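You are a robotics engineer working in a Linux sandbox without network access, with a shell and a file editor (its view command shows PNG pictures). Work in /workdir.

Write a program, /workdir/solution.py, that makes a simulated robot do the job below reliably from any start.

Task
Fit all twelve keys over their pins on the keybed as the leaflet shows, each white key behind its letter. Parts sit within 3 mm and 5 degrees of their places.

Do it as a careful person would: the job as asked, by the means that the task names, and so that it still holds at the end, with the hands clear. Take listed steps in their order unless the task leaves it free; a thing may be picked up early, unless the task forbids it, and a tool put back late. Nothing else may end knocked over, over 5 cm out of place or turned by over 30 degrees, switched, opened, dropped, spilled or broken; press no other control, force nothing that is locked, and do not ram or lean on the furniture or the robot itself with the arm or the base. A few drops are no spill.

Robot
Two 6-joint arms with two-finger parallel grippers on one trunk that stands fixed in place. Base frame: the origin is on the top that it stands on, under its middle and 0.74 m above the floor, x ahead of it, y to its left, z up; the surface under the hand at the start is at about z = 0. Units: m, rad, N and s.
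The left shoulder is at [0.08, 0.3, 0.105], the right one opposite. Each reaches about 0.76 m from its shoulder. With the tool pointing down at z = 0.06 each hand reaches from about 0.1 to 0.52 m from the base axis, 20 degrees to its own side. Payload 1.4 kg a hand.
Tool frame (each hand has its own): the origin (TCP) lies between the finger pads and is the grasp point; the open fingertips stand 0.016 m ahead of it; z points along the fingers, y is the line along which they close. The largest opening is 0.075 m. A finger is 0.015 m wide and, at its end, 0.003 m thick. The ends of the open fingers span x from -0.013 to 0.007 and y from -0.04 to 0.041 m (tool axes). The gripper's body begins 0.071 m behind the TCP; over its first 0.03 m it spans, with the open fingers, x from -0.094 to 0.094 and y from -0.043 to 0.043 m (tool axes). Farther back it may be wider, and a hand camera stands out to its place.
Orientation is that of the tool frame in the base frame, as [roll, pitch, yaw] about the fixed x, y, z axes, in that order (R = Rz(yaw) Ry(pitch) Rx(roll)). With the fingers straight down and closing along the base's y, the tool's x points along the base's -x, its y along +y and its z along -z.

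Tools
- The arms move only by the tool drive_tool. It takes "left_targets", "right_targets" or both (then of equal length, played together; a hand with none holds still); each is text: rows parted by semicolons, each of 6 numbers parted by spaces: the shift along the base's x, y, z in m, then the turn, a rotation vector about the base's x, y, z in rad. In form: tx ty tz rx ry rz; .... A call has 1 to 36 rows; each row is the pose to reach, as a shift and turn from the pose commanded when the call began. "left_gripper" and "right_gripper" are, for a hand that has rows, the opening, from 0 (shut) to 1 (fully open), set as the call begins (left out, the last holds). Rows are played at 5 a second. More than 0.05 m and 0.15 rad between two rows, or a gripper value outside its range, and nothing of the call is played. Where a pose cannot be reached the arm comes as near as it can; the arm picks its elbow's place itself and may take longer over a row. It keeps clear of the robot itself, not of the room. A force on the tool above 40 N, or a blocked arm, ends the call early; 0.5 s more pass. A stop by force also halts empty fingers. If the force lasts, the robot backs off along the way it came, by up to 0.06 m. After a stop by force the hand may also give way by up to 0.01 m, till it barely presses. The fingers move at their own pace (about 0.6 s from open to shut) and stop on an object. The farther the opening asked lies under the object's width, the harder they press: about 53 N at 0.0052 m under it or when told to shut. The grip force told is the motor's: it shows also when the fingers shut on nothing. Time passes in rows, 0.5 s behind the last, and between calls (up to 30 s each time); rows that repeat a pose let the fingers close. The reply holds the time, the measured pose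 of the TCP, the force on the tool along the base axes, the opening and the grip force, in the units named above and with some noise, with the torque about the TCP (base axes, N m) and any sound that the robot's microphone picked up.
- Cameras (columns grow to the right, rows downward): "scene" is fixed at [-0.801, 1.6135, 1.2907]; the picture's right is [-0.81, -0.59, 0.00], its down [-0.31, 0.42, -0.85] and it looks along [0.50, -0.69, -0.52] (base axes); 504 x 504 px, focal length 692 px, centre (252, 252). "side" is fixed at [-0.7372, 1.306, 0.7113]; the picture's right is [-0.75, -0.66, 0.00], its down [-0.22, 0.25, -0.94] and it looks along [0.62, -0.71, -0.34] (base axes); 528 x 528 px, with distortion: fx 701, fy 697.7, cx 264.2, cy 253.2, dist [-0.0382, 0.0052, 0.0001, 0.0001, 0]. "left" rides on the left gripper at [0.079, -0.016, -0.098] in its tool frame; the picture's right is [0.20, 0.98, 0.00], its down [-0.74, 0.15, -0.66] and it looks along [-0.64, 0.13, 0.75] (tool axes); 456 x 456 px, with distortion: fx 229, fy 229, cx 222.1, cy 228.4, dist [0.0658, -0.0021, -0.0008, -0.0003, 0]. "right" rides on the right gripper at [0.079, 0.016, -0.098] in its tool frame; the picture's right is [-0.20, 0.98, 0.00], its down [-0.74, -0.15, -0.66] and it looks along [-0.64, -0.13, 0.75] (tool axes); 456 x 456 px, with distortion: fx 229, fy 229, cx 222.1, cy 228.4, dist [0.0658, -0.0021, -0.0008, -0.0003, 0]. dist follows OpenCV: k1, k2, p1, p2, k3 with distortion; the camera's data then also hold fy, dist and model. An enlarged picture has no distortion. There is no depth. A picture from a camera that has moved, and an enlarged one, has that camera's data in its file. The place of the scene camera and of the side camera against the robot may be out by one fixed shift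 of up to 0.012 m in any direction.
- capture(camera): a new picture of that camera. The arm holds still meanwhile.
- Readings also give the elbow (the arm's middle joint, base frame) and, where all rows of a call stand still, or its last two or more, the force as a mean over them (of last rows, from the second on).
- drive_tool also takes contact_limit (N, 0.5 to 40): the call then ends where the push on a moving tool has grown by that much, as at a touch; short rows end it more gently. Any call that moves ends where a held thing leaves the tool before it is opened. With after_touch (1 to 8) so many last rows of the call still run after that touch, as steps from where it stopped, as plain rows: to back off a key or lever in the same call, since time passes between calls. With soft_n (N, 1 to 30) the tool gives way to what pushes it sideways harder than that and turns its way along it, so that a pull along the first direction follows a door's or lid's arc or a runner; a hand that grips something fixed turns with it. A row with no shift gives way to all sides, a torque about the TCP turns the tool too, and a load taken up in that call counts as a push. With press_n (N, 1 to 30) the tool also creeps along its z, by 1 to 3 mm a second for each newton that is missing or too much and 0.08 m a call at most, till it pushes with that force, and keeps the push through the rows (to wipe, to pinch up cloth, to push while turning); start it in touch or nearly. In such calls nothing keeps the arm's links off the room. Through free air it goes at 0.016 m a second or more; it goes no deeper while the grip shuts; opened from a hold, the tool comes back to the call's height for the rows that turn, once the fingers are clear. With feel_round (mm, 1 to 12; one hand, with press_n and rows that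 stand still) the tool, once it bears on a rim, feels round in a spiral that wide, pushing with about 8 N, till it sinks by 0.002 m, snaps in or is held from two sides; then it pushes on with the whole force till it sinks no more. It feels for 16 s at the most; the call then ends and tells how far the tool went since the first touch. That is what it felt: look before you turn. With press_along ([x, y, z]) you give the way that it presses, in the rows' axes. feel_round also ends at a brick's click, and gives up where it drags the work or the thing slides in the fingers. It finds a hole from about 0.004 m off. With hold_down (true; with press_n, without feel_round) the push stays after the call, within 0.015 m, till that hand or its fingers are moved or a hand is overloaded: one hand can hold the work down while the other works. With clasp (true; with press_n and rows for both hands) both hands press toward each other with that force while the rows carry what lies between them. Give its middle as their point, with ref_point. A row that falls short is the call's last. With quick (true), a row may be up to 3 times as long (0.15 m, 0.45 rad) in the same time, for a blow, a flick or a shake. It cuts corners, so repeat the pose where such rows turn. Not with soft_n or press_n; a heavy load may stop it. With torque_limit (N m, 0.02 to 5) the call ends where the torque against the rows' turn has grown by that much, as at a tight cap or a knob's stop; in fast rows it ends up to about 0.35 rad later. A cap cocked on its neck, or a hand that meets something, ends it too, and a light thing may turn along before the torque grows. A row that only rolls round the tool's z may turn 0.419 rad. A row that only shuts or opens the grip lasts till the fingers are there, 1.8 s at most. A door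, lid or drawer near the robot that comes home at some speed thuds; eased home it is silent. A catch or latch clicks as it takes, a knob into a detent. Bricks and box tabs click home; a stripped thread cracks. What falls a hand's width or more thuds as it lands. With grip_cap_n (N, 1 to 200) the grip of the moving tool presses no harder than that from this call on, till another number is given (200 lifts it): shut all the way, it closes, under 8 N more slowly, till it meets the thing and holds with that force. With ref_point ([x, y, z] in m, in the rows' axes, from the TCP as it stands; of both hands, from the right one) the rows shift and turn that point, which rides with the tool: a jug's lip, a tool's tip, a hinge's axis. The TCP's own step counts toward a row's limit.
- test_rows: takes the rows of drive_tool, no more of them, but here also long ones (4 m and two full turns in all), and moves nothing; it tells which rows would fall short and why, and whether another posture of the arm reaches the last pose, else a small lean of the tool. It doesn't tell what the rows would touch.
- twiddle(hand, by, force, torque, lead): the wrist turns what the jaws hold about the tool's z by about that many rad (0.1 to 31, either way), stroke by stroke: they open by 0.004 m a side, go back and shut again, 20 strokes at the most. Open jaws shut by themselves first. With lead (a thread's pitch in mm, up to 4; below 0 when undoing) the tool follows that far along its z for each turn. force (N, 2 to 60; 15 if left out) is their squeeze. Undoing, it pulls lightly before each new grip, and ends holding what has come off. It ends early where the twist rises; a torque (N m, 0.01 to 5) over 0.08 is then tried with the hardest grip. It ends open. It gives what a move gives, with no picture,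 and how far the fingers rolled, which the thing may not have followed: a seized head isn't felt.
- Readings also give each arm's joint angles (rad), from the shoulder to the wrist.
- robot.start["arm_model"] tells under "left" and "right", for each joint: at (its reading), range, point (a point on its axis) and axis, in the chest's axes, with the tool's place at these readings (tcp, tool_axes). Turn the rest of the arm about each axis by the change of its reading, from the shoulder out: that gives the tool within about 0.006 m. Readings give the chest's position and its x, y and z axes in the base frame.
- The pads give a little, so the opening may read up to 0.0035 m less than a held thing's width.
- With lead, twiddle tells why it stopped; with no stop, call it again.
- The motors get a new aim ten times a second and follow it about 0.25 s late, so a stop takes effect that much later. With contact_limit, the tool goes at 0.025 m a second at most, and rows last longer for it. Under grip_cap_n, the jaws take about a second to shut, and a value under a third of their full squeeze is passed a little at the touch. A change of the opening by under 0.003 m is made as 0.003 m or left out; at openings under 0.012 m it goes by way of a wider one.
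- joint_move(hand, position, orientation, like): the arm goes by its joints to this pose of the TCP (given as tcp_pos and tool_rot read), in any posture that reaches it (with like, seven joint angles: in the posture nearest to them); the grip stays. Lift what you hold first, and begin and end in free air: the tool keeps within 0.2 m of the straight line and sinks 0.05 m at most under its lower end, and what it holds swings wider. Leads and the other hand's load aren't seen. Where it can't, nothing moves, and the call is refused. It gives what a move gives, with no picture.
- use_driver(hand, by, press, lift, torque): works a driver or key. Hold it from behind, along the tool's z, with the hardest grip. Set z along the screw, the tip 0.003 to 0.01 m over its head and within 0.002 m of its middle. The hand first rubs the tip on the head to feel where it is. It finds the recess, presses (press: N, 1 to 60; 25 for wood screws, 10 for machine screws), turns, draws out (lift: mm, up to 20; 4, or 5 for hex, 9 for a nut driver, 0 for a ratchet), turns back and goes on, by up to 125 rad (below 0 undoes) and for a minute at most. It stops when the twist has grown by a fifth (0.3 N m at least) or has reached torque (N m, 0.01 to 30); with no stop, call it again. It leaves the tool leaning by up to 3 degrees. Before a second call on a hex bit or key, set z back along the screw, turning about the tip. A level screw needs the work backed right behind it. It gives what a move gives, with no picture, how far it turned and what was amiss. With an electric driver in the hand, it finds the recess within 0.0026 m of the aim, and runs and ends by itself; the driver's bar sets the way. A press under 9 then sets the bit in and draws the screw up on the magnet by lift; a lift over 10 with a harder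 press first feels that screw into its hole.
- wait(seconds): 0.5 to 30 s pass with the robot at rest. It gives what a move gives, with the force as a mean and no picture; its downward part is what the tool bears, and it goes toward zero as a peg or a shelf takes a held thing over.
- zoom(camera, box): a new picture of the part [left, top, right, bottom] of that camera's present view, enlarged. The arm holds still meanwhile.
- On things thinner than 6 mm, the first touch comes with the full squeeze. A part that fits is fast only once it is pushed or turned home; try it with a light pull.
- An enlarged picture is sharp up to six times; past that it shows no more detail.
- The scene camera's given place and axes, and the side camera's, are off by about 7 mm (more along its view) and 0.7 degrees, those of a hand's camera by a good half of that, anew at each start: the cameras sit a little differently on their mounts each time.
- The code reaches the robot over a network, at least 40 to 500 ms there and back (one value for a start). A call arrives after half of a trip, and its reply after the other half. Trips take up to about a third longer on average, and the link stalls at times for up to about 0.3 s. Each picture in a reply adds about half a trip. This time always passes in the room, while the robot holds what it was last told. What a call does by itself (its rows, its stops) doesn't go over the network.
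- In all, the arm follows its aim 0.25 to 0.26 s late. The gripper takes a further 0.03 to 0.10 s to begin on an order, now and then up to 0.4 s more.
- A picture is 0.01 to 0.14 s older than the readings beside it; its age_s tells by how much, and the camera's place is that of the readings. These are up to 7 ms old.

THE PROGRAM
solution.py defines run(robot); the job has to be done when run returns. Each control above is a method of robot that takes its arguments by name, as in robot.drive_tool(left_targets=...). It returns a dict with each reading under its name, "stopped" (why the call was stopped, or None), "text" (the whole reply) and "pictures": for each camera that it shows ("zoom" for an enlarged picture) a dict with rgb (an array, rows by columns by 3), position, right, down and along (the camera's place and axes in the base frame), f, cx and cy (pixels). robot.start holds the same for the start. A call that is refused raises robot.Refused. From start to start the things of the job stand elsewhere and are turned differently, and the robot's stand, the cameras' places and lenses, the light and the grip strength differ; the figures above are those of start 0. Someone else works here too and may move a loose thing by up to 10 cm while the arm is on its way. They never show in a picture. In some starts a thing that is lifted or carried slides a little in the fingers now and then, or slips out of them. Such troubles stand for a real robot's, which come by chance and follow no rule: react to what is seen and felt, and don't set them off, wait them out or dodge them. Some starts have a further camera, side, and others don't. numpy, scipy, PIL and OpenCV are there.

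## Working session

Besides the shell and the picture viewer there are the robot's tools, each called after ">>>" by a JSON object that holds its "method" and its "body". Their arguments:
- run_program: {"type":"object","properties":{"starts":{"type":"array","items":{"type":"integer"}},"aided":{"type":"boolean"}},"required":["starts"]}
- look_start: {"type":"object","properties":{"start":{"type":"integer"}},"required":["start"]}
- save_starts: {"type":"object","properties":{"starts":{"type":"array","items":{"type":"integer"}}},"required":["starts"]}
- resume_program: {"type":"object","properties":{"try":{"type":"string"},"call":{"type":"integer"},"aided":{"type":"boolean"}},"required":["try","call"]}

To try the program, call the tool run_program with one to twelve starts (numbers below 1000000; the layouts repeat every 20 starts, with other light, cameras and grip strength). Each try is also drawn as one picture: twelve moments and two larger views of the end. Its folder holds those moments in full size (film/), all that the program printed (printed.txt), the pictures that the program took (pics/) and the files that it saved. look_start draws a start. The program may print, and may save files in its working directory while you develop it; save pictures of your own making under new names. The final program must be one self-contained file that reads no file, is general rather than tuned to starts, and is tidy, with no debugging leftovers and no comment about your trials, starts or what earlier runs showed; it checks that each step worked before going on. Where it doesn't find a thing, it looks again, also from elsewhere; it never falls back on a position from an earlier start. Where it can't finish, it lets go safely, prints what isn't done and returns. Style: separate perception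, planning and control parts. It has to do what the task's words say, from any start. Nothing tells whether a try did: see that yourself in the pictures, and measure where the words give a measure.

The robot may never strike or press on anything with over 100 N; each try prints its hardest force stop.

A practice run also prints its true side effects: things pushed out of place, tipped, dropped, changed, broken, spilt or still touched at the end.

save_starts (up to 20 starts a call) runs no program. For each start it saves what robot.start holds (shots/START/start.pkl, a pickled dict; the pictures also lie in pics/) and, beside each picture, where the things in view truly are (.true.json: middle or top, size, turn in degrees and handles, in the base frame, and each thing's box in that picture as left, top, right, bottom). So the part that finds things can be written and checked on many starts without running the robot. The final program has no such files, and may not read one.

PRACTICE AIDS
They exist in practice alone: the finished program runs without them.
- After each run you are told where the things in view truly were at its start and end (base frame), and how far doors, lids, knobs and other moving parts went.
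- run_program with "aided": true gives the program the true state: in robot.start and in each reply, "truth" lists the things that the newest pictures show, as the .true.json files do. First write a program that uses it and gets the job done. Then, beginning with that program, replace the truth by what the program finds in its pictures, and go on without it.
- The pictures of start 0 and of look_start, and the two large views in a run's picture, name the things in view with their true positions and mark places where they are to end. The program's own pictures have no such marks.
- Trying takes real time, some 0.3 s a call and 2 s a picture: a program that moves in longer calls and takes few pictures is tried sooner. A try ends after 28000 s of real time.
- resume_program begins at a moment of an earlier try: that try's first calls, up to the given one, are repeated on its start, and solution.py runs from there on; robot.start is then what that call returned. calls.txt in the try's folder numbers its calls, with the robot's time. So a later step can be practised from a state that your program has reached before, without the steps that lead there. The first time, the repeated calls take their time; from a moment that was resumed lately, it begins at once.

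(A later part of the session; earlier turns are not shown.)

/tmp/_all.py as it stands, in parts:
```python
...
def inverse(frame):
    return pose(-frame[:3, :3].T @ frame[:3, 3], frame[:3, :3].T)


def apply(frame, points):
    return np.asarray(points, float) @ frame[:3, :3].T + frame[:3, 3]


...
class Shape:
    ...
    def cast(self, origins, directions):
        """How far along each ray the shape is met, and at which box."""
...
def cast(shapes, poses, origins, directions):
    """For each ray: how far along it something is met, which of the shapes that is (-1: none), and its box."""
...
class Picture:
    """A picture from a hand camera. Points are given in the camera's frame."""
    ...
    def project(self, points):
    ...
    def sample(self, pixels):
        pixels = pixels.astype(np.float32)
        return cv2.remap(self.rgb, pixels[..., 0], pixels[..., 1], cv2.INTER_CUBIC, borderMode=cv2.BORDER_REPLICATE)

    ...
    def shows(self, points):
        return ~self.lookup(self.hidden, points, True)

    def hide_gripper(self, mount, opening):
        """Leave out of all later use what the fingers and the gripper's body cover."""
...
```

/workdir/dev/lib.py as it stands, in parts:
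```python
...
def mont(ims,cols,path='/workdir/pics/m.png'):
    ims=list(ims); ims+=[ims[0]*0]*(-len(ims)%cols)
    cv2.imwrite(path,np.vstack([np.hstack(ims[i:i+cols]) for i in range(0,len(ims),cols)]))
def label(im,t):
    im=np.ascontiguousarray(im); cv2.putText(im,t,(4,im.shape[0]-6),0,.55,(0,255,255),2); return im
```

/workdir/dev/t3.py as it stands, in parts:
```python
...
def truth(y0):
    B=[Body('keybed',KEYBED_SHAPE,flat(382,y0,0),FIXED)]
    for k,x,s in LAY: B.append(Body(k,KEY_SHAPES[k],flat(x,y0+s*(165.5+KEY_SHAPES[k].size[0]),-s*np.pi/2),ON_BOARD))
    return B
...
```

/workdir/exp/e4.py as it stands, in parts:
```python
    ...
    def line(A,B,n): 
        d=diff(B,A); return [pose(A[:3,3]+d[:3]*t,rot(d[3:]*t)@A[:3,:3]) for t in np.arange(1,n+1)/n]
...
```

```bash
cd /workdir && cat src/b_see.py
```

```text
# ======================================================================================================================
# Perception
# ======================================================================================================================

# How far a body may be from where it is believed to be, in its own axes.
FIXED = spread(0.01, 0.002)
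ON_BOARD = spread((15, 15, 0.05), (0.03, 0.03, 6))
ON_PINS = spread((0.4, 0.3, 0.3), (0.4, 0.15, 0.15))
IN_FINGERS = spread((4, 0.3, 3), (0.4, 4, 0.25))
ANYWHERE = spread(10, 10)


@dataclass(eq=False)
class Body:
    """The keybed or a key. The pose of a held key is the one in the frame of its hand's camera."""
    kind: str
    shape: Shape
    pose: np.ndarray
    slack: np.ndarray
    seat: Seat = None
    held: bool = False

    @property
    def centre(self):
        return apply(self.pose, self.shape.centre)


def cast(shapes, poses, origins, directions):
    """For each ray: how far along it something is met, which of the shapes that is (-1: none), and its box."""
    origins = np.broadcast_to(origins, directions.shape)
    distance, which, box = np.full(len(directions), np.inf), np.full(len(directions), -1), np.zeros(len(directions), int)
    for index, (shape, frame) in enumerate(zip(shapes, poses)):
        reach, part = shape.cast(apply(inverse(frame), origins), directions @ frame[:3, :3])
        nearer = reach < distance
        distance[nearer], which[nearer], box[nearer] = reach[nearer], index, part[nearer]
    return distance, which, box


def finger_outlines(opening):
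    return [(FINGER + (0, opening / 2, 0)) * (1, side, 1) for side in (1, -1)]


class Picture:
    """A picture from a hand camera. Points are given in the camera's frame."""

    def __init__(self, shot):
        self.rgb = np.asarray(shot["rgb"], np.float32)
        self.focal = np.array([shot["f"], shot.get("fy", shot["f"])])
        self.middle = np.array([shot["cx"], shot["cy"]]) - 0.5
        self.distortion = shot.get("dist", np.zeros(5))
        self.hidden = np.zeros(self.rgb.shape[:2], bool)

    def project(self, points):
        k1, k2, p1, p2, k3 = self.distortion
        depth = np.maximum(points[..., 2], 1e-3)
        x, y = np.clip(points[..., 0] / depth, -9, 9), np.clip(points[..., 1] / depth, -9, 9)
        r = np.minimum(x * x + y * y, 4)
        gain = 1 + r * (k1 + r * (k2 + r * k3))
        bent = [x * gain + 2 * p1 * x * y + p2 * (r + 2 * x * x), y * gain + p1 * (r + 2 * y * y) + 2 * p2 * x * y]
        return np.stack(bent, -1) * self.focal + self.middle

    def sample(self, pixels):
        pixels = pixels.astype(np.float32)
        return cv2.remap(self.rgb, pixels[..., 0], pixels[..., 1], cv2.INTER_CUBIC, borderMode=cv2.BORDER_REPLICATE)

    def lookup(self, image, points, outside):
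        """The values of an image of this picture's size at these points."""
        column, row = np.moveaxis(np.rint(self.project(points)).astype(int), -1, 0)
        rows, columns = self.hidden.shape
        inside = (points[..., 2] > 10) & (column > 3) & (row > 3) & (column < columns - 4) & (row < rows - 4)
        return np.where(inside, image[row.clip(0, rows - 1), column.clip(0, columns - 1)], outside)

    def shows(self, points):
        return ~self.lookup(self.hidden, points, True)

    def hide_gripper(self, mount, opening):
        """Leave out of all later use what the fingers and the gripper's body cover."""
        mask = np.zeros(self.hidden.shape, np.uint8)
        parts = [list(product((6, 20), (-70, 0, 70), (-56, -85)))]
        for outline in finger_outlines(opening):
            base = [outline[0] * (1, 1.06, 1.25), outline[0] * (1, 1.06, 1), outline[3] - (0, 0, 75)]
            parts += [outline[1:], np.vstack([outline[[0, 1, 5]], base])]
        for part in parts:
            pixels = self.project(apply(inverse(mount), part))
            cv2.fillConvexPoly(mask, cv2.convexHull(np.rint(pixels).astype(np.int32)), 1)
        mask[len(mask) * 3 // 4:] = 1
        self.hidden = cv2.dilate(mask, cv2.getStructuringElement(cv2.MORPH_ELLIPSE, (7, 7))) > 0

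    def paints(self):
        """The paint that each pixel seems to show. Slate counts as ebony."""
        smooth = cv2.GaussianBlur(self.rgb, (0, 0), 0.7)
        red, _, blue = np.moveaxis(smooth, -1, 0)
        board = (blue > 1.4 * red) & (blue > 60) & ~self.hidden
        gain = np.median(blue[board]) / COLOURS[BOARD, 2] if board.sum() > 2000 else 1.0
        red, green, blue = np.moveaxis(smooth / gain, -1, 0)
        tests = {UNSEEN: self.hidden,
                 FELT: (red > 1.7 * green) & (red > 1.3 * blue) & (red > 40),
                 WOOD: (red > 1.2 * blue) & (red > green) & (red > 55),
                 IVORY: (red > 125) & (red > 0.78 * blue),
                 EBONY: (blue < 62) | ((blue < 90) & (blue < 1.45 * red)),
                 BOARD: blue > 1.3 * red}
        return np.select(list(tests.values()), list(tests), OTHER)

    def find_edges(self, points, tangents, outward, contrasts, reach):
        """Search across each expected edge, this many pixels either way, for a step of colour as in contrasts."""
        pixels = self.project(points)
        along = unit(self.project(points + 0.1 * tangents) - pixels)
        across = along[:, ::-1] * (1, -1)
        across *= np.sign(((self.project(points + 0.1 * outward) - pixels) * across).sum(1))[:, None]
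        steps = np.arange(-reach - 4, reach + 4.1, 0.5)
        line = pixels[:, None] + steps[:, None] * across[:, None]
        profile = sum(self.sample(line + side * along[:, None]) for side in (-1.2, 0, 1.2)) / 3
        taps = np.arange(-3, 3.1, 0.5)
        kernel = taps * np.exp(-taps ** 2 / 2)
        signal = (profile * unit(contrasts)[:, None]).sum(2)
        slope = cv2.filter2D(signal, -1, kernel[None] / kernel[taps > 0].sum(), borderType=cv2.BORDER_REPLICATE)
        before, peak, after = slope[:, 7:-9], slope[:, 8:-8], slope[:, 9:-7]
        strength = np.linalg.norm(contrasts, axis=1)[:, None]
        is_peak = (peak >= before) & (peak > after) & (peak > np.maximum(0.1 * strength, 5))
        merit = is_peak * np.minimum(peak, 0.5 * strength) * np.exp(-0.5 * (steps[8:-8] / reach) ** 2)
        best = np.arange(len(points)), merit.argmax(1)
        bend = np.minimum(before[best] - 2 * peak[best] + after[best], -1e-6)
        offset = steps[8:-8][best[1]] + 0.25 * (before[best] - after[best]) / bend
        return Edges(self, pixels + offset[:, None] * across, across, is_peak[best])


@dataclass
class Edges:
    """Where a picture shows the edges that were searched for."""
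    picture: Picture
    pixels: np.ndarray
    across: np.ndarray
    found: np.ndarray

    def misses(self, points):
        miss = ((self.picture.project(points) - self.pixels) * self.across).sum(1)
        return np.where(self.found, miss, 1e3)

    def equations(self, points, tolerance):
        """The points' misses in pixels and their slopes against a twist in the camera's frame, weighted robustly."""
        miss = self.misses(points)
        slope = np.stack([(self.misses(points + 0.05 * axis) - miss) / 0.05 for axis in np.eye(3)], 1)
        weight = self.found / (1 + (miss / tolerance) ** 2) / max(1.0, tolerance)
        return weight * miss, weight[:, None] * np.c_[slope, np.cross(points, slope)]


def find_mount(views, mount):
    """The camera's pose on the tool, from the fingers' outline in (picture, opening) views, and how well it fits."""
    nominal, counts = mount, (16, 10, 2, 5, 12)
    information = np.linalg.inv(spread(4, 0.25))
    outlines = []
    for picture, opening in views:
        rows = [(start + share * (end - start), unit(end - start), side)
                for outline, side in zip(finger_outlines(opening), (1, -1))
                for start, end, count in zip(outline, outline[1:], counts)
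                for share in np.linspace(0.15, 0.6 if end[0] < -20 else 0.85, count)]
        outlines.append((picture, *map(np.array, zip(*rows))))
    for reach in (20, 14, 10, 7, 5, 3, 2, 2):
        searches = []
        for picture, points, tangents, sides in outlines:
            points, tangents = apply(inverse(mount), points), tangents @ mount[:3, :3]
            outward = unit(np.cross(points, tangents)) * sides[:, None]
            contrasts = np.tile((-25.0, 5.0, 40.0), (len(points), 1))
            searches.append(picture.find_edges(points, tangents, outward, contrasts, reach))
        for _ in range(3):
            parts = [edges.equations(apply(inverse(mount), outline[1]), max(0.5, reach / 2))
                     for edges, outline in zip(searches, outlines)]
            miss, slope = map(np.concatenate, zip(*parts))
            pull = slope.T @ miss - information @ to_twist(inverse(nominal) @ mount)
            mount = mount @ from_twist(np.linalg.solve(slope.T @ slope + information, pull))
    hits = [np.abs(edges.misses(apply(inverse(mount), outline[1]))) < 0.8 for edges, outline in zip(searches, outlines)]
    return mount, np.mean(np.any(hits, axis=0))


@dataclass
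class Match:
    """What a picture says about the camera's pose and the bodies in view."""
    camera: np.ndarray
    covariance: np.ndarray
    poses: dict
    support: dict = field(default_factory=dict)  # the share of a body's expected edges that are there
    evidence: dict = field(default_factory=dict)  # how many edge points were expected

    def confirms(self, body):
        return self.evidence.get(body, 0) >= 25 and self.support[body] >= 0.6

    def denies(self, body):
        return self.evidence.get(body, 0) >= 40 and self.support[body] < 0.4


def expected_edges(picture, shapes, poses):
    """For shapes at these poses in the camera's frame: the edge points that should show, with their colour steps."""
    parts = []
    for index, (shape, frame) in enumerate(zip(shapes, poses)):
        sight = shape.edge - inverse(frame)[:3, 3]
        outward = unit(np.cross(sight, shape.tangent))
        outward *= np.sign((outward * shape.outward).sum(1))[:, None]
        rounded = shape.edge + (outward - shape.outward) * shape.radius[:, None]
        keep = (sight * shape.outward < 0).any(1) & picture.shows(apply(frame, shape.edge))
        turn = frame[:3, :3].T
        parts.append((np.full(keep.sum(), index), rounded[keep], apply(frame, shape.edge[keep]),
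                      shape.tangent[keep] @ turn, outward[keep] @ turn, shape.edge_box[keep]))
    owner, local, points, tangents, outward, box = map(np.concatenate, zip(*parts))
    pixel = outward * points[:, 2:] / picture.focal[0]
    rays = np.concatenate([points + step * pixel for step in (-2.5, -0.1, 0.1, 2.5)])
    distance, which, part = (values.reshape(4, -1) for values in cast(shapes, poses, np.zeros(3), rays))
    paints = np.full(which.shape, BOARD)
    for index, shape in enumerate(shapes):
        paints[which == index] = shape.paint[part[which == index]]
    steps = np.diff(COLOURS[paints], axis=0)
    # The step that is searched for is made blind to the steps that lie close beside it.
    beside = steps[[0, 2]].transpose(1, 0, 2)
    overlap = np.linalg.solve(beside @ beside.transpose(0, 2, 1) + 100 * np.eye(2), beside @ steps[1][..., None])
    contrasts = steps[1] - (overlap * beside).sum(1)
    keep = (which[1] == owner) & (part[1] == box) & (distance[2] > 0.99) & (np.linalg.norm(contrasts, axis=1) > 45)
    return owner[keep], local[keep], tangents[keep], outward[keep], contrasts[keep]


def match(picture, camera, covariance, bodies, reach, start=None):
    """Move the camera and the bodies, each within its uncertainty, till the models' edges lie on the picture's."""
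    priors = [camera] + [body.pose for body in bodies]
    frames = [camera if start is None else start] + priors[1:]
    information = np.zeros((6 * len(frames),) * 2)
    for index, block in enumerate([covariance] + [body.slack for body in bodies]):
        information[6 * index:6 * index + 6, 6 * index:6 * index + 6] = np.linalg.inv(block)

    def in_camera():
        return [frame if body.held else inverse(frames[0]) @ frame for body, frame in zip(bodies, frames[1:])]

    def placed(owner, local):
        poses = np.array(in_camera())[owner]
        return (poses[:, :3, :3] @ local[..., None])[..., 0] + poses[:, :3, 3]

    normal = information
    for width in [width for width in (26, 19, 13, 8, 5, 3) if width <= reach] + [2]:
        owner, local, tangents, outward, contrasts = expected_edges(picture, [b.shape for b in bodies], in_camera())
        if not len(owner):
            return Match(camera, covariance, dict(zip(bodies, priors[1:])))
        edges = picture.find_edges(placed(owner, local), tangents, outward, contrasts, width)
        for tolerance in (width, width / 1.5, width / 2.5, width / 3):
            miss, slope = edges.equations(placed(owner, local), tolerance)
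            slopes = np.zeros((len(miss), len(information)))
            for index, (body, frame) in enumerate(zip(bodies, in_camera())):
                own = owner == index
                slopes[own, :6] = 0 if body.held else -slope[own]
                slopes[own, 6 * index + 6:6 * index + 12] = slope[own] @ adjoint(frame)
            drift = np.concatenate([to_twist(inverse(prior) @ frame) for prior, frame in zip(priors, frames)])
            normal = slopes.T @ slopes + information
            step = -np.linalg.solve(normal, slopes.T @ miss + information @ drift)
            frames = [frame @ from_twist(twist) for frame, twist in zip(frames, step.reshape(-1, 6))]
    result = Match(frames[0], np.linalg.inv(normal)[:6, :6], dict(zip(bodies, frames[1:])))
    hit = np.abs(edges.misses(placed(owner, local))) < 1.2
    for index, (body, frame) in enumerate(zip(bodies, in_camera())):
        lengthwise = np.abs(tangents @ frame[:3, 0]) > 0.5
        groups = [hit[(owner == index) & (lengthwise == kind)] for kind in (True, False)]
        result.support[body] = min((group.sum() + 1.5) / (len(group) + 2) for group in groups)
        result.evidence[body] = sum(map(len, groups))
    return result


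def candidates(picture, camera, shape, rest=np.eye(4), least=0.55):
    """Poses on the board, each with a score, at which the shape's colours from above are in the picture."""
    cell, span = 2.0, 420.0
    corners = apply(rest, shape.corners)
    middle = (corners.min(0) + corners.max(0)) / 2 * (1, 1, 0)
    spacing = max(3.0, min(shape.size[:2]) / 16)
    spots = grid(corners.min(0)[:2] - 2 * spacing, corners.max(0)[:2] + 2 * spacing, spacing)
    above, down = np.c_[spots, np.full(len(spots), 100.0)], np.tile((0.0, 0.0, -1.0), (len(spots), 1))
    distance, which, box = cast([shape], [rest], above, down)
    inside = which == 0
    paint = np.where(shape.paint[box] == SLATE, EBONY, shape.paint[box])
    gaps = np.linalg.norm(spots[:, None] - spots[inside], axis=2)
    nearest = np.nonzero(inside)[0][gaps.argmin(1)]
    used = inside | (np.abs(gaps.min(1) - 2 * spacing) < spacing / 2)
    used &= np.cumsum(used) % max(1, used.sum() // 130) == 0
    spots, inside, paint = spots[used] - middle[:2], inside[used], paint[nearest][used]
    heights, level = np.unique(np.rint(100 - distance[nearest][used]), return_inverse=True)
    groups = np.array([~inside] + [inside & (paint == kind) for kind in np.unique(paint[inside])], np.float32)
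    groups = groups[groups.sum(1) > 3]

    origin = camera[:2, 3] + camera[:2, 2] * 150 - span
    cells = np.moveaxis(np.mgrid[0:2 * span:cell, 0:2 * span:cell], 0, -1) + origin
    paints = picture.paints()
    maps = np.array([picture.lookup(paints, apply(inverse(camera), np.insert(cells, 2, z, axis=2)), UNSEEN)
                     for z in heights], np.uint8)
    margin = int(np.linalg.norm(spots, axis=1).max() / cell) + 2
    stride = max(1, int(spacing / 2 / cell))
    core = np.argmin(np.linalg.norm(spots, axis=1) + 1e3 * ~inside)
    likely = cv2.dilate(np.uint8(maps[level[core]] == paint[core]), np.ones((int(spacing),) * 2, np.uint8))
    places = np.argwhere(likely[margin:-margin:stride, margin:-margin:stride]) * stride + margin
    scored = []
    for yaw in np.arange(0, 360, 4) * DEG:
        offsets = np.rint(spots @ flat(0, 0, yaw)[:2, :2].T / cell).astype(int)
        seen = maps[level, places[:, :1] + offsets[:, 0], places[:, 1:] + offsets[:, 1]]
        shares = (((seen == paint) == inside) & (seen != UNSEEN)).astype(np.float32) @ groups.T / groups.sum(1)
        scores = (shares.min(1) + shares.mean(1)) / 2
        scored += [(scores[i], *(origin + places[i] * cell), yaw) for i in np.argsort(-scores)[:30] if scores[i] > least]
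    chosen = []
    for score, x, y, yaw in sorted(scored, reverse=True):
        if all(np.hypot(x - other[1], y - other[2]) > 25 for other in chosen):
            chosen.append((score, x, y, yaw))
    return [(score, flat(x, y, yaw) @ pose(-middle) @ rest) for score, x, y, yaw in chosen]


def glyph(ink):
    """The inked part of an image at a standard size, for comparing letters."""
    rows, columns = np.nonzero(ink > 0.5)
    ink = ink[rows.min():rows.max() + 1, columns.min():columns.max() + 1]
    ink = cv2.GaussianBlur(cv2.resize(np.float32(ink), (20, 26), interpolation=cv2.INTER_AREA), (0, 0), 1.0)
    return unit(ink.ravel() - ink.mean())


GLYPHS = {letter: glyph(cv2.putText(np.zeros((120, 120), np.uint8), letter, (20, 100), cv2.FONT_HERSHEY_SIMPLEX, 3, 1, 9))
          for letter in TAIL_OFFSETS}


def read_letter(picture, frame):
    """How well each letter fits the head of a white key at this pose in the camera's frame; None if it can't be read."""
    (front, right), (rear, left) = LETTER_AREA
    spots = np.moveaxis(np.mgrid[rear:front:-0.25, left:right:-0.25], 0, -1)
    points = apply(frame, np.insert(spots, 2, KEY_SHAPES["D"].size[2], axis=2))
    if picture.shows(points).mean() < 0.97:
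        return None
    grey = picture.sample(picture.project(points)).mean(2)
    dark, light = np.percentile(grey, (4, 70))
    ink = np.clip((light - grey) / max(light - dark, 1), 0, 1)
    _, labels, stats, middles = cv2.connectedComponentsWithStats(np.uint8(ink > 0.5))
    central = np.abs(middles / ink.shape[::-1] - 0.5).max(1) < 0.3
    wanted = [label for label in np.nonzero(central & (stats[:, cv2.CC_STAT_AREA] > 60))[0] if label]
    if dark > 0.75 * light or not wanted:
        return None
    seen = glyph(ink * cv2.dilate(np.uint8(np.isin(labels, wanted)), np.ones((7, 7), np.uint8)))
    return {letter: float(seen @ sample) for letter, sample in GLYPHS.items()}


class Calibration:
    """A running estimate of where an arm's tool and camera truly are for given joint readings.

    Its state is the base's shift, the six joint offsets, and a twist at the tool that fades as the arm moves on.
    """
    PASSING = spread(1.2, 0.25)

    def __init__(self, chain, mount):
        self.chain, self.mount = chain, mount
        self.state = np.r_[0, 0, -BOARD_THICKNESS, np.zeros(12)]
        self.covariance = np.diag(np.r_[15, 15, 5, np.array([3, 1.5, 1.5, 3, 3, 3]) * DEG, np.zeros(6)] ** 2)
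        self.covariance[9:, 9:] = self.PASSING
        self.last_angles = chain.rest
        self.anchored = False

    def tool(self, angles, state=None):
        state = self.state if state is None else state
        return pose(state[:3]) @ self.chain.forward(angles + state[3:9])[0] @ from_twist(state[9:])

    def angles(self, tool):
        """The joint readings at which the tool is truly at this pose, or None."""
        angles = self.chain.solve(pose(-self.state[:3]) @ tool @ inverse(from_twist(self.state[9:])))
        return None if angles is None else angles - self.state[3:9]

    def predict(self, angles):
        """The camera's pose at these joint readings, and its covariance."""
        keep = 0.8 * np.exp(-np.linalg.norm(angles - self.last_angles) / 0.3)
        fade = np.r_[np.ones(9), np.full(6, keep)]
        self.state, self.last_angles = self.state * fade, angles
        self.covariance *= np.outer(fade, fade)
        self.covariance[9:, 9:] += (1 - keep ** 2) * self.PASSING
        camera, slopes = self.linearised()
        return camera, slopes @ self.covariance @ slopes.T

    def linearised(self):
        camera = self.tool(self.last_angles) @ self.mount
        nudged = [self.tool(self.last_angles, self.state + nudge) @ self.mount for nudge in np.eye(15) * 1e-5]
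        return camera, np.array([to_twist(inverse(camera) @ other) / 1e-5 for other in nudged]).T

    def correct(self, seen):
        """Take over what a match says about the camera whose pose was last predicted."""
        for _ in range(3):
            camera, slopes = self.linearised()
            expected = slopes @ self.covariance @ slopes.T
            gain = self.covariance @ slopes.T @ np.linalg.inv(expected)
            self.state = self.state + gain @ to_twist(inverse(camera) @ seen.camera)
        self.covariance -= gain @ (expected - seen.covariance) @ gain.T


class Scene:
    """Where the keybed and the keys are believed to be."""

    def __init__(self):
        self.keybed = None
        self.keys = []

    def resting(self, without=None):
        return [body for body in [self.keybed] + self.keys if body not in (None, without) and not body.held]

    def heights(self, spots, without=None):
        """The height of whatever lies at these places."""
        bodies = self.resting(without)
        above, down = np.c_[spots[:, :2], np.full(len(spots), 200.0)], np.tile((0.0, 0.0, -1.0), (len(spots), 1))
        return 200 - np.minimum(cast([b.shape for b in bodies], [b.pose for b in bodies], above, down)[0], 200)

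    def update(self, picture, calibration, angles, load=None, reach=13, explore=False):
        """Bring the scene and the arm's calibration in line with a new picture, and return the match."""
        camera, covariance = calibration.predict(angles)
        if not calibration.anchored:
            start = self.locate_keybed(picture, camera, covariance)
            if start is None:
                return Match(camera, covariance, {})
            reach = 8
        else:
            start = camera
        bodies = self.resting() + [load] * (load is not None)
        seen = match(picture, camera, covariance, bodies, reach, start)
        gone = [key for key in self.keys if key.seat is None and not key.held and seen.denies(key)]
        bodies = [body for body in bodies if body not in gone]
        new = self.new_keys(picture, seen.camera, covariance, bodies) if explore or gone else []
        if new or gone:
            seen = match(picture, camera, covariance, bodies + new, 3, seen.camera)
        letters = {key.kind for key in new} - {BLACK}
        self.keys = [key for key in self.keys if key not in gone and key.kind not in letters] + new
        if any(seen.confirms(body) for body in self.resting()) and not seen.denies(self.keybed):
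            calibration.correct(seen)
            calibration.anchored = True
            for key in self.resting():
                if key is not self.keybed and key.seat is None and seen.confirms(key):
                    key.pose = seen.poses[key]
        return seen

    def locate_keybed(self, picture, camera, covariance):
        """Search the picture for the keybed, and return the camera's pose against it, or None."""
        for _, frame in candidates(picture, camera, KEYBED_SHAPE, least=0.4)[:3]:
            keybed = Body("keybed", KEYBED_SHAPE, frame, FIXED)
            seen = match(picture, camera, covariance, [keybed], 26)
            if seen.confirms(keybed) and seen.evidence[keybed] > 250:
                self.keybed = self.keybed or keybed
                return self.keybed.pose @ inverse(keybed.pose) @ seen.camera
        return None

    def new_keys(self, picture, camera, covariance, known):
        """The keys that stand on the board in this picture and are not among the known bodies."""
        guesses = [(score, kind, frame) for kind in ("C", "D", "E", BLACK)
                   for score, frame in candidates(picture, camera, KEY_SHAPES[kind])]
        new = []
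        for _, kind, frame in sorted(guesses, key=lambda guess: -guess[0]):
            key = Body(kind, KEY_SHAPES[kind], frame, ON_BOARD)
            if not any(overlap(key, other) for other in known + new if not other.held):
                new.append(key)
        if not new:
            return []
        seen = match(picture, camera, covariance, known + new, 13)
        for key in list(new):
            key.pose = seen.poses[key]
            if key.kind != BLACK:
                key.kind = identify(picture, inverse(seen.camera) @ key.pose, key.kind)
                key.shape = KEY_SHAPES.get(key.kind)
        taken = {key.kind for key in self.keys if key.seat or key.held} - {BLACK}
        new = [key for key in new if key.kind and key.kind not in taken]
        seen = match(picture, camera, covariance, known + new, 5, seen.camera)
        for key in new:
            key.pose = seen.poses[key]
        return [key for key in new if seen.confirms(key) and seen.evidence[key] >= 50]


def overlap(key, other):
    """Whether a good part of a key's length would lie within another body."""
    axis = apply(inverse(other.pose) @ key.pose, np.outer(np.linspace(0, 1, 20), (key.shape.size[0], 0, 0)) + (0, 0, 9))
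    low, high = other.shape.bounds
    return ((axis > low - 3) & (axis < high + 3))[:, :2].all(1).mean() > 0.25


def identify(picture, frame, likeness):
    """The letter on a white key whose tail is about where the other letter's is; None if it isn't clear."""
    scores = read_letter(picture, frame) or {}
    ranked = sorted(((score, letter) for letter, score in scores.items()
                     if abs(TAIL_OFFSETS[letter] - TAIL_OFFSETS[likeness]) < 4), reverse=True)
    return ranked[0][1] if ranked and ranked[0][0] > max(0.5, ranked[1][0] + 0.05) else None
```

```bash
cd /workdir && cat dev/lib.py dev/t2.py dev/t3.py exp/base.py
```

```text
import pickle,sys,time,glob
src=''.join(open(f).read() for f in sorted(glob.glob('/workdir/src/[a-y]_*.py')))
open('/tmp/_all.py','w').write(src)
exec(compile(src,'/tmp/_all.py','exec'))
np.set_printoptions(precision=2,suppress=True,linewidth=220)
def toolpose(r,h): return pose(np.array(r[h+'_tcp_pos'])*1000,Rotation.from_euler('xyz',r[h+'_tool_rot']).as_matrix())
def campose(d): return pose(np.array(d['position'])*1000,Rotation.from_matrix(np.array([d['right'],d['down'],d['along']]).T).as_matrix())
def degs(t): return t*[1,1,1,1/DEG,1/DEG,1/DEG]
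def draw(pic,camera,bodies,poses=None,k=2,rows=340):
    im=cv2.resize(pic.rgb.astype(np.uint8)[:,:,::-1],None,fx=k,fy=k,interpolation=cv2.INTER_CUBIC)
    if bodies:
        P=[(poses or {}).get(b,b.pose) for b in bodies]; P=[p if b.held else inverse(camera)@p for b,p in zip(bodies,P)]
        o,l,t,w,c=expected_edges(pic,[b.shape for b in bodies],P)
        if len(o):
            pts=np.array([apply(P[i],x) for i,x in zip(o,l)]); e=pic.find_edges(pts,t,w,c,2); m=e.misses(pts)
            for q,r in zip(pic.project(pts),m): cv2.circle(im,tuple((((q+.5)*k-.5)*16).astype(int)),int(10*k),(0,255,0) if abs(r)<.5 else (0,255,255) if abs(r)<1.2 else (0,0,255),-1,cv2.LINE_AA,4)
    cs,_=cv2.findContours(cv2.resize(np.uint8(pic.hidden),None,fx=k,fy=k),cv2.RETR_LIST,cv2.CHAIN_APPROX_NONE); cv2.drawContours(im,cs,-1,(255,0,255),1)
    return im[:int(rows*k)]
def mont(ims,cols,path='/workdir/pics/m.png'):
    ims=list(ims); ims+=[ims[0]*0]*(-len(ims)%cols)
    cv2.imwrite(path,np.vstack([np.hstack(ims[i:i+cols]) for i in range(0,len(ims),cols)]))
def label(im,t):
    im=np.ascontiguousarray(im); cv2.putText(im,t,(4,im.shape[0]-6),0,.55,(0,255,255),2); return im
exec(open('dev/lib.py').read())
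ims=[]; stats={k:[] for k in range(6)}
starts=[int(a) for a in sys.argv[1:]] or (0,1,2,3,4,5,7,8)
_id=identify
def identify(p,f,l):
    r=_id(p,f,l); sc=read_letter(p,f)
    if sc: LET.append((r,l,sorted([(round(v,2),k) for k,v in sc.items()],reverse=True)[:3]))
    return r
LET=[]
for s in starts:
    L=pickle.load(open(f'runs/007_start{s}/log.pkl','rb')); sc=Scene(); print('START',s)
    for h in('left','right'):
        M=inverse(toolpose(L['start'],h))@campose(L['start']['pictures'][h])
        M,_=find_mount([(Picture(L['start']['pictures'][h]),L['start'][h+'_opening']*1000)],M)
        ch=Chain(L['start'],h); cal=Calibration(ch,M)
        for e in [e for e in L['log'] if e['kind']=='pic' and e['tag']!='fing' and e['cam']==h]:
            p=Picture(e['pic']); p.hide_gripper(M,e['reply'][h+'_opening']*1000); q=ch.solve(toolpose(e['reply'],h)); t=time.time()
            pred=cal.tool(q)@M; before=list(sc.keys)
            m=sc.update(p,cal,q,explore=True)
            print(h[0],e['tag'],'%.1fs'%(time.time()-t),degs(difference(m.camera,pred)).round(1),' '.join('%s%s:%d/%.2f'%('' if b in before else '+',b.kind[:2],m.evidence[b],m.support[b]) for b in m.support if m.evidence[b]>10),'gone',[k.kind for k in before if k not in sc.keys])
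            if s==starts[0]: ims.append(label(draw(p,m.camera,sc.resting(),m.poses,k=1.3,rows=300),h+e['tag']))
    print(len(sc.keys),[(k.kind[:2],tuple(apply(inverse(sc.keybed.pose),k.centre)[:2].round().astype(int).tolist())) for k in sc.keys])
mont(ims,3)
for l in LET: print(l)
exec(open('dev/lib.py').read())
LAY=[('E',220,1),(BLACK,275,1),('A',330,1),('C',385,1),(BLACK,440,1),('G',495,1),(BLACK,220,-1),('B',275,-1),('D',330,-1),(BLACK,385,-1),(BLACK,440+55,-1),('F',440,-1)]
def truth(y0):
    B=[Body('keybed',KEYBED_SHAPE,flat(382,y0,0),FIXED)]
    for k,x,s in LAY: B.append(Body(k,KEY_SHAPES[k],flat(x,y0+s*(165.5+KEY_SHAPES[k].size[0]),-s*np.pi/2),ON_BOARD))
    return B
if __name__=='__main__':
  D=[]
  for s in (0,1,2,3,4,5,7,8):
    L=pickle.load(open(f'runs/007_start{s}/log.pkl','rb')); B=truth(120 if s==0 else 70)
    for b in B: b.slack=FIXED
    for h in('left','right'):
        M=inverse(toolpose(L['start'],h))@campose(L['start']['pictures'][h])
        M,_=find_mount([(Picture(L['start']['pictures'][h]),L['start'][h+'_opening']*1000)],M)
        ch=Chain(L['start'],h); cal=Calibration(ch,M); es=[e for e in L['log'] if e['kind']=='pic' and e['tag']!='fing' and e['cam']==h]
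        for e in [es[2]]+es:
            p=Picture(e['pic']); p.hide_gripper(M,e['reply'][h+'_opening']*1000); q=ch.solve(toolpose(e['reply'],h)); t=time.time()
            c,cov=cal.predict(q); m=match(p,c,cov,B,26)
            if m.support[B[0]]<.7 and not cal.anchored:
                rs=np.random.default_rng(0)
                for i in range(20):
                    m2=match(p,c,cov,B,26,c@from_twist(rs.normal(size=6)*[8,8,4,.05,.05,.03]))
                    if m2.support[B[0]]>m.support[B[0]]: m=m2
                    if m.support[B[0]]>.7: break
            cal.correct(m); first=not cal.anchored; cal.anchored=True
            print(s,h[0],e['tag'],'%.1fs'%(time.time()-t),degs(difference(m.camera,c)).round(1),' '.join('%s:%d/%.2f'%(b.kind[:2],m.evidence[b],m.support[b]) for b in m.support if m.evidence[b]>30))
            if not first: D.append(dict(s=s,h=h,tag=e['tag'],pic=e['pic'],M=M,op=e['reply'][h+'_opening']*1000,cam=m.camera,raw=pose((0,0,-12))@toolpose(e['reply'],h)@M,y0=120 if s==0 else 70))
  pickle.dump(D,open('dev/gt.pkl','wb'))
import numpy as np, pickle, time
from scipy.spatial.transform import Rotation as Rot
np.set_printoptions(precision=4,suppress=True,linewidth=200)
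DOWN=np.diag([-1.,1.,-1.])
def rz(a): return Rot.from_rotvec([0,0,a]).as_matrix()
def ry(a): return Rot.from_rotvec([0,a,0]).as_matrix()
def rx(a): return Rot.from_rotvec([a,0,0]).as_matrix()
class X:
    def __init__(s,robot):
        s.r=robot; s.last=robot.start; s.log=[]; s.n=0
    def pose(s,h):
        return np.array(s.last[h+'_tcp_pos']),Rot.from_euler('xyz',s.last[h+'_tool_rot']).as_matrix()
    def rows(s,h,rows,grip=None,tag='',**kw):
        a={h+'_targets':'; '.join(' '.join('%.5f'%v for v in r) for r in rows)}
        if grip is not None: a[h+'_gripper']=float(grip)
        s.last=s.r.drive_tool(**a,**kw)
        s.log.append(dict(kind='drive',hand=h,rows=np.array(rows),tag=tag,kw=kw,reply={k:v for k,v in s.last.items() if k!='pictures'}))
        odd=[(k,v) for k,v in s.last.items() if 'reach' in k or 'sound' in k or 'hear' in k]
        if s.last['stopped'] or odd: print('  !',tag,s.last['stopped'],odd)
        return s.last
    def goto(s,h,p,R,grip=None,fix=1,step=0.03,tag='',**kw):
        for i in range(fix+1):
            p0,R0=s.pose(h); d=np.array(p)-p0; w=Rot.from_matrix(R@R0.T).as_rotvec()
            n=int(max(1,np.ceil(np.linalg.norm(d)/step),np.ceil(np.linalg.norm(w)/0.12)))
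            s.rows(h,[np.r_[d,w]*(k+1)/n for k in range(n)]+[np.r_[d,w]],grip,tag=tag,**kw)
    def cap(s,cam,tag=''):
        p=s.r.capture(camera=cam)['pictures'][cam]; s.n+=1
        s.log.append(dict(kind='pic',cam=cam,tag=tag,pic=p,reply={k:v for k,v in s.last.items() if k!='pictures'})); return p
    def zoom(s,cam,box,tag=''):
        p=s.r.zoom(camera=cam,box=[int(b) for b in box])['pictures']['zoom']; s.n+=1
        s.log.append(dict(kind='pic',cam=cam,tag=tag,pic=p,box=box,reply={k:v for k,v in s.last.items() if k!='pictures'})); return p
    def save(s):
        pickle.dump(dict(log=s.log,start=s.r.start),open('log.pkl','wb'))
```

View /workdir/start0/pics/000_scene.png

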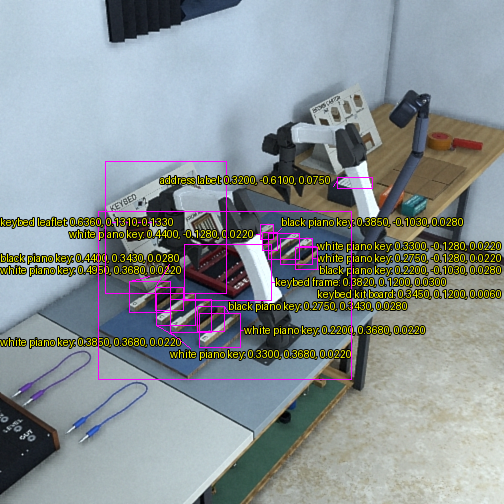

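```bash
cd /workdir && cat > dev/t4.py <<'E'
exec(open('dev/lib.py').read())
D=pickle.load(open('dev/gt.pkl','rb'))
sel=[d for d in D if d['s'] in (1,)]
mont([label(np.array(d['pic']['rgb'])[:340,:,::-1].copy(),d['h']+d['tag']) for d in sel][:16],4)
print([ (d['h'],d['tag']) for d in sel])
E
python dev/t4.py
```

```text
[('left', 'bed0'), ('left', 'bed1'), ('left', 'bed2'), ('left', 'in0'), ('left', 'in1'), ('left', 'in2'), ('left', 'in3'), ('left', 'fw0'), ('left', 'fw1'), ('right', 'bed0'), ('right', 'bed1'), ('right', 'bed2'), ('right', 'in0'), ('right', 'in1'), ('right', 'in2'), ('right', 'in3'), ('right', 'fw0'), ('right', 'fw1')]
```

View /workdir/pics/m.png

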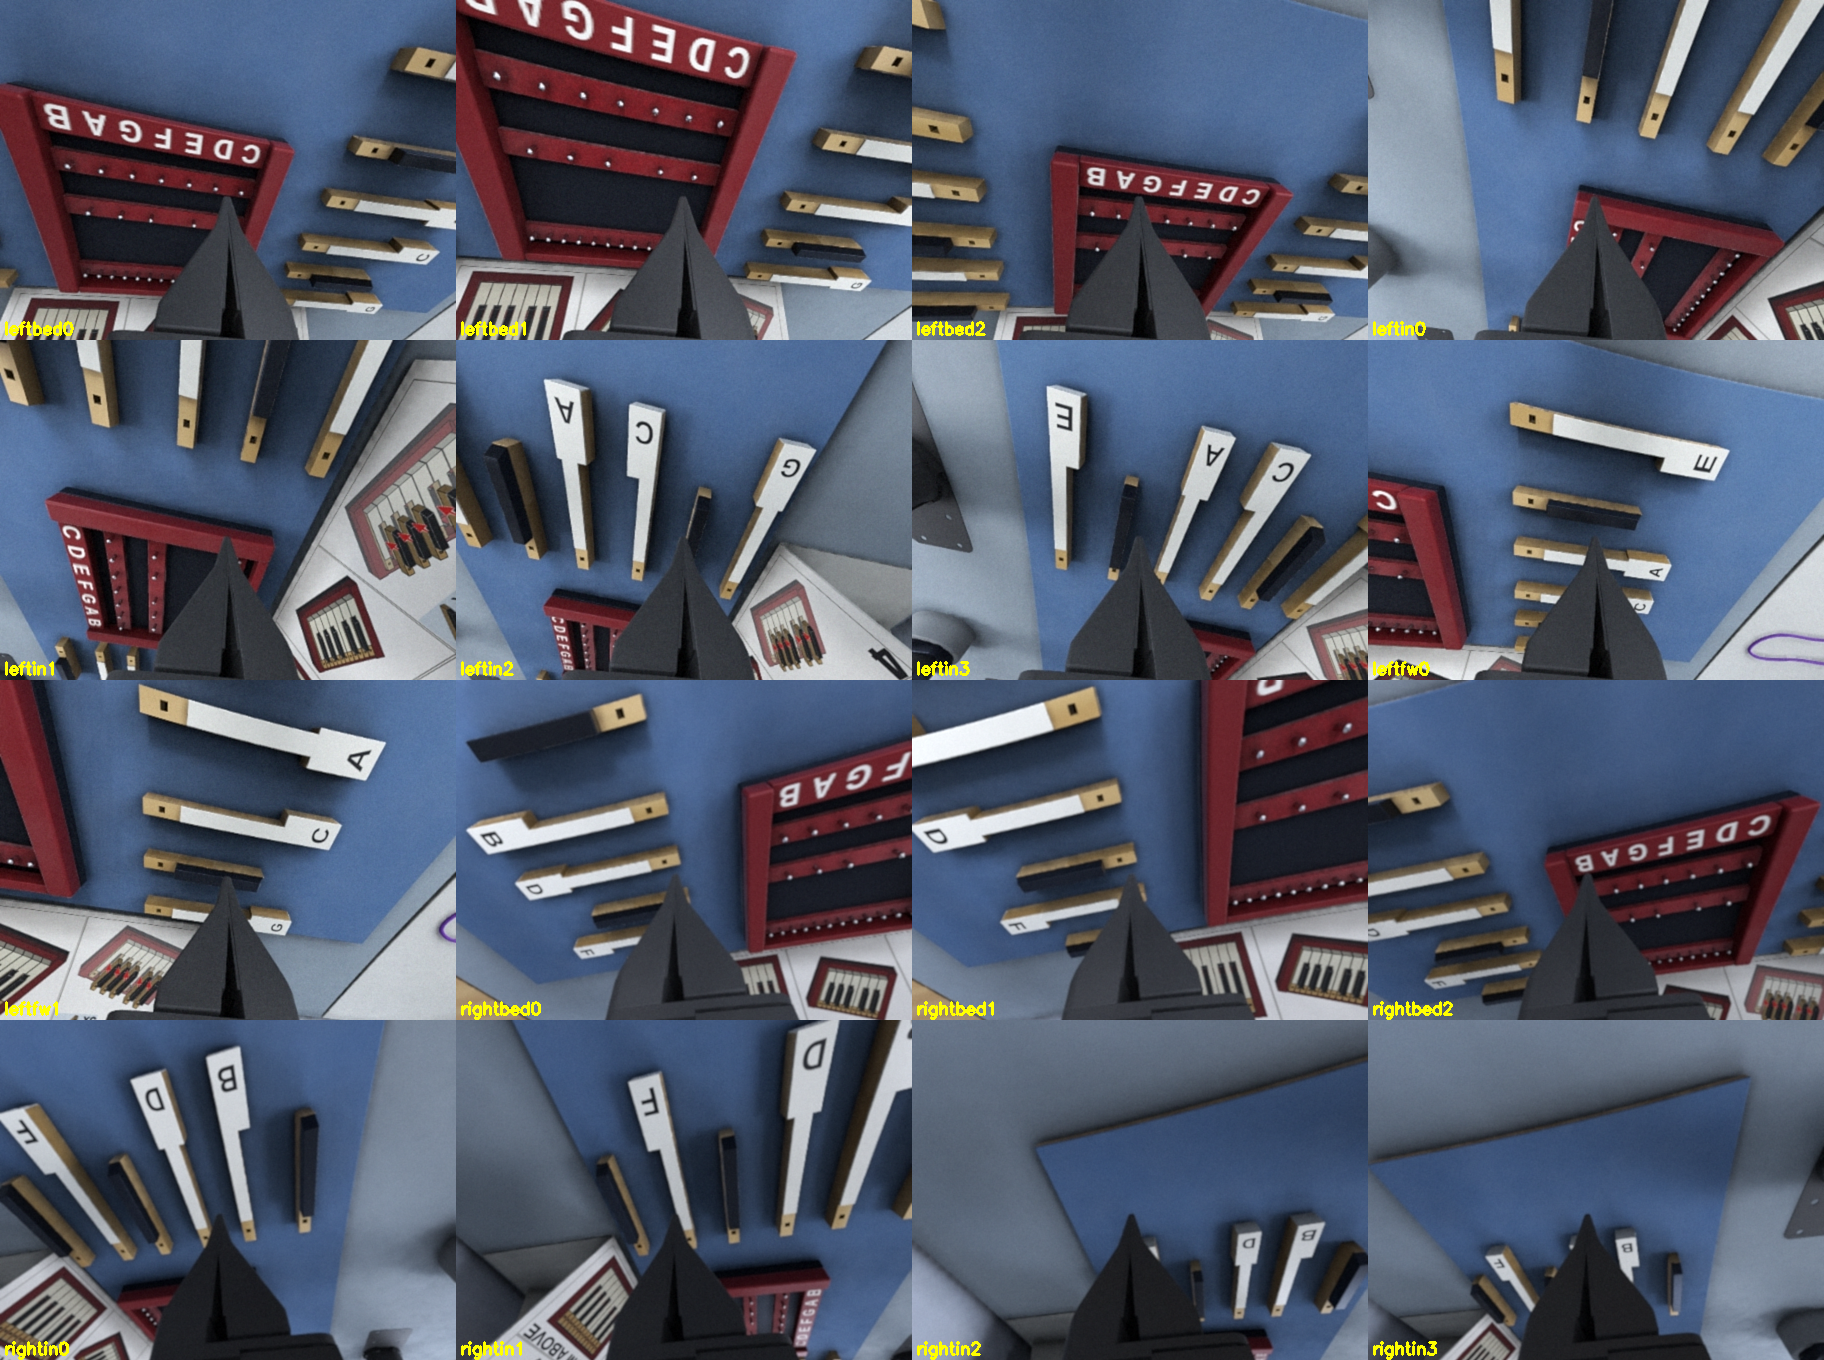

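```bash
cd /workdir && cat > dev/t5.py <<'E'
exec(open('dev/t3.py').read().split("if __name__")[0])
D=pickle.load(open('dev/gt.pkl','rb'))
def rays(p):
    u=np.stack(np.meshgrid(np.arange(456.),np.arange(456.)),-1).reshape(-1,1,2)
    K=np.array([[p.focal[0],0,p.middle[0]],[0,p.focal[1],p.middle[1]],[0,0,1]])
    n=cv2.undistortPoints(u,K,np.array(p.distortion,float))[:,0]
    return np.c_[n,np.ones(len(n))]
X={k:[] for k in('board','felt','slate','ivory','ivoryside','wood','woodside','ebony','ebonyside')}
for d in D[::2]:
    p=Picture(d['pic']); p.hide_gripper(d['M'],d['op']); B=truth(d['y0']); c=d['cam']; r=rays(p)@c[:3,:3].T
    dist,wh,bx=cast([b.shape for b in B],[b.pose for b in B],c[:3,3],r)
    lab=np.full(len(r),-1); g=c[:3,3]+r*(-c[2,3]/r[:,2])[:,None]
    lab[(r[:,2]<0)&(g[:,0]>175)&(g[:,0]<515)&(abs(g[:,1]-d['y0'])<440)]=0
    for i,b in enumerate(B):
        m=wh==i; z=c[2,3]+r[m,2]*dist[m]; top=z>b.shape.high[bx[m],2]-.01; pa=b.shape.paint[bx[m]]
        lab[m]=np.select([pa==FELT,pa==SLATE,pa==IVORY,pa==WOOD,pa==EBONY],[1,2,4-top,6-top,8-top])
    lab=lab.reshape(456,456); lab[p.hidden]=-1
    sm=cv2.GaussianBlur(p.rgb,(0,0),.7)
    bd=(sm[...,2]>1.4*sm[...,0])&(sm[...,2]>60)&~p.hidden
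    med=np.median(sm[bd],0)
    if d['tag'] in('bed2','in3'): print(d['s'],d['h'],med)
    for j,k in enumerate(X):
        m=cv2.erode(np.uint8(lab==j),np.ones((3,3),np.uint8))>0
        X[k].append((sm[m]/med*COLOURS[0])[::5])
for k,v in X.items():
    v=np.concatenate(v); q=(1,5,25,50,75,95,99); r,g,b=(v+1).T
    print(k,len(v)); print('   R',np.percentile(r,q).round(),'G',np.percentile(g,q).round(),'B',np.percentile(b,q).round()); print('   r/b',np.percentile(r/b,q),'r/g',np.percentile(r/g,q),'b-r',np.percentile(b-r,q).round())
E
python dev/t5.py
```

```text
0 left [ 87.51 117.46 157.4 ]
0 left [ 73.13  97.23 128.46]
1 left [ 73.36  98.15 136.12]
1 left [ 73.54  99.9  139.87]
2 left [ 70.71  91.34 122.78]
2 left [ 68.78  90.14 121.3 ]
3 left [ 72.09  91.44 123.02]
3 left [ 80.38 103.24 139.77]
4 left [ 76.19  99.68 135.6 ]
4 left [ 76.47 101.45 139.19]
5 left [ 76.84  95.92 126.06]
5 left [ 79.06  99.78 130.98]
7 left [ 63.77  81.2  108.96]
7 left [ 71.07  91.46 123.29]
8 left [ 63.42  88.45 124.04]
8 left [ 66.45  93.31 131.03]
board 880237
   R [23. 31. 51. 65. 72. 81. 88.] G [ 33.  46.  75.  97. 109. 122. 132.] B [ 48.  67. 113. 148. 166. 186. 202.]
   r/b [0.41 0.42 0.43 0.44 0.45 0.48 0.53] r/g [0.64 0.65 0.66 0.67 0.68 0.7  0.74] b-r [ 24.  35.  62.  83.  94. 106. 115.]
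felt 126126
   R [ 28.  49.  81. 100. 113. 143. 209.] G [  7.  18.  35.  44.  51. 124. 228.] B [ 10.  23.  45.  56.  65. 142. 255.]
   r/b [0.8  0.93 1.59 1.82 1.99 2.35 3.13] r/g [0.91 1.11 2.   2.31 2.57 3.12 4.21] b-r [-64. -59. -50. -42. -28.   8.  49.]
slate 56391
   R [ 6. 10. 17. 22. 27. 33. 36.] G [ 6. 10. 21. 27. 34. 41. 45.] B [10. 16. 31. 39. 49. 59. 64.]
   r/b [0.39 0.45 0.54 0.57 0.59 0.75 1.09] r/g [0.64 0.7  0.77 0.8  0.84 1.11 1.64] b-r [-1.  4. 13. 17. 22. 27. 33.]
ivory 70970
   R [ 58. 144. 179. 198. 223. 250. 259.] G [ 66. 163. 205. 228. 255. 290. 299.] B [ 75. 180. 225. 252. 282. 322. 335.]
   r/b [0.74 0.76 0.77 0.79 0.8  0.82 0.83] r/g [0.85 0.85 0.86 0.87 0.88 0.89 0.9 ] b-r [18. 35. 45. 53. 61. 74. 79.]
ivoryside 1094
   R [ 53.  61.  71.  84. 112. 142. 154.] G [ 64.  73.  85.  99. 132. 167. 180.] B [ 76.  86. 101. 117. 152. 194. 207.]
   r/b [0.65 0.67 0.7  0.72 0.74 0.77 0.82] r/g [0.8  0.82 0.83 0.84 0.85 0.87 0.89] b-r [20. 24. 29. 33. 39. 53. 58.]
wood 19443
   R [ 34.  82. 141. 163. 183. 206. 215.] G [ 28.  76. 137. 159. 182. 204. 215.] B [ 15.  55. 106. 128. 147. 167. 179.]
   r/b [1.05 1.12 1.22 1.28 1.38 1.57 2.39] r/g [0.97 0.98 1.   1.02 1.05 1.09 1.21] b-r [-60. -54. -41. -34. -29. -16.  -6.]
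woodside 52355
   R [ 41.  52.  72.  90. 112. 144. 171.] G [ 38.  49.  68.  86. 107. 139. 167.] B [ 30.  38.  55.  69.  86. 114. 139.]
   r/b [0.99 1.08 1.23 1.31 1.4  1.52 1.61] r/g [0.96 0.99 1.02 1.05 1.07 1.1  1.13] b-r [-46. -38. -27. -21. -15.  -6.   0.]
ebony 13891
   R [12. 19. 25. 28. 31. 41. 67.] G [18. 25. 32. 36. 40. 52. 89.] B [ 29.  34.  44.  49.  56.  70. 125.]
   r/b [0.39 0.49 0.54 0.57 0.6  0.65 0.73] r/g [0.66 0.72 0.76 0.78 0.81 0.84 0.88] b-r [12. 14. 18. 21. 25. 31. 58.]
ebonyside 9597
   R [ 8. 10. 14. 17. 23. 46. 64.] G [11. 13. 17. 21. 27. 55. 81.] B [ 14.  18.  24.  28.  36.  73. 110.]
   r/b [0.37 0.44 0.51 0.56 0.66 1.01 1.17] r/g [0.62 0.69 0.75 0.8  0.86 0.99 1.05] b-r [-4. -0.  9. 12. 17. 31. 47.]
```

```bash
cd /workdir && cat > dev/t6.py <<'E'
exec(open('dev/t3.py').read().split("if __name__")[0])
D=pickle.load(open('dev/gt.pkl','rb'))
# average rectified side and top views of black keys
acc={'side':[], 'top':[]}
for d in D:
    p=Picture(d['pic']); p.hide_gripper(d['M'],d['op']); B=truth(d['y0'])
    for b in B:
        if b.kind!=BLACK: continue
        F=inverse(d['cam'])@b.pose; eye=inverse(F)[:3,3]
        if not p.shows(apply(F,b.shape.corners)).all(): continue
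        dist=np.linalg.norm(eye-(20,0,20))
        if abs(eye[1])>70 and dist<260 and abs(eye[0]-10)<70:
            g=np.moveaxis(np.mgrid[40:-6:-.1,-10:125:.1],0,-1); P=np.stack([g[...,1],np.full(g.shape[:2],np.sign(eye[1])*5.4),g[...,0]],-1)
            acc['side'].append((dist,p.sample(p.project(apply(F,P)))))
        if abs(eye[1])<35 and dist<260 and eye[0]<20:
            g=np.moveaxis(np.mgrid[12:-12:-.1,-10:125:.1],0,-1); P=np.stack([g[...,1],g[...,0],np.full(g.shape[:2],32.)],-1)
            acc['top'].append((dist,p.sample(p.project(apply(F,P)))))
ims=[]
for k,v in acc.items():
    v.sort(key=lambda x:x[0]); print(k,len(v),[round(x[0]) for x in v[:5]])
    for im in [np.mean([x[1] for x in v[:12]],0),v[0][1]]:
        im=np.ascontiguousarray((255*(im.clip(0,255)/255)**.5).astype(np.uint8)[:,:,::-1])
        for x in range(0,125,10): cv2.line(im,(100+x*10,0),(100+x*10,12),(0,255,255),1)
        for z in ((0,18,32) if k=='side' else (-5,5)): y=int(400-z*10) if k=='side' else int(120-z*10); cv2.line(im,(0,y),(40,y),(0,255,255),1)
        ims.append(im)
cv2.imwrite('pics/m.png',np.vstack(ims))
E
python dev/t6.py
```

```text
side 16 [219, 219, 220, 221, 227]
top 13 [211, 212, 213, 213, 216]
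```

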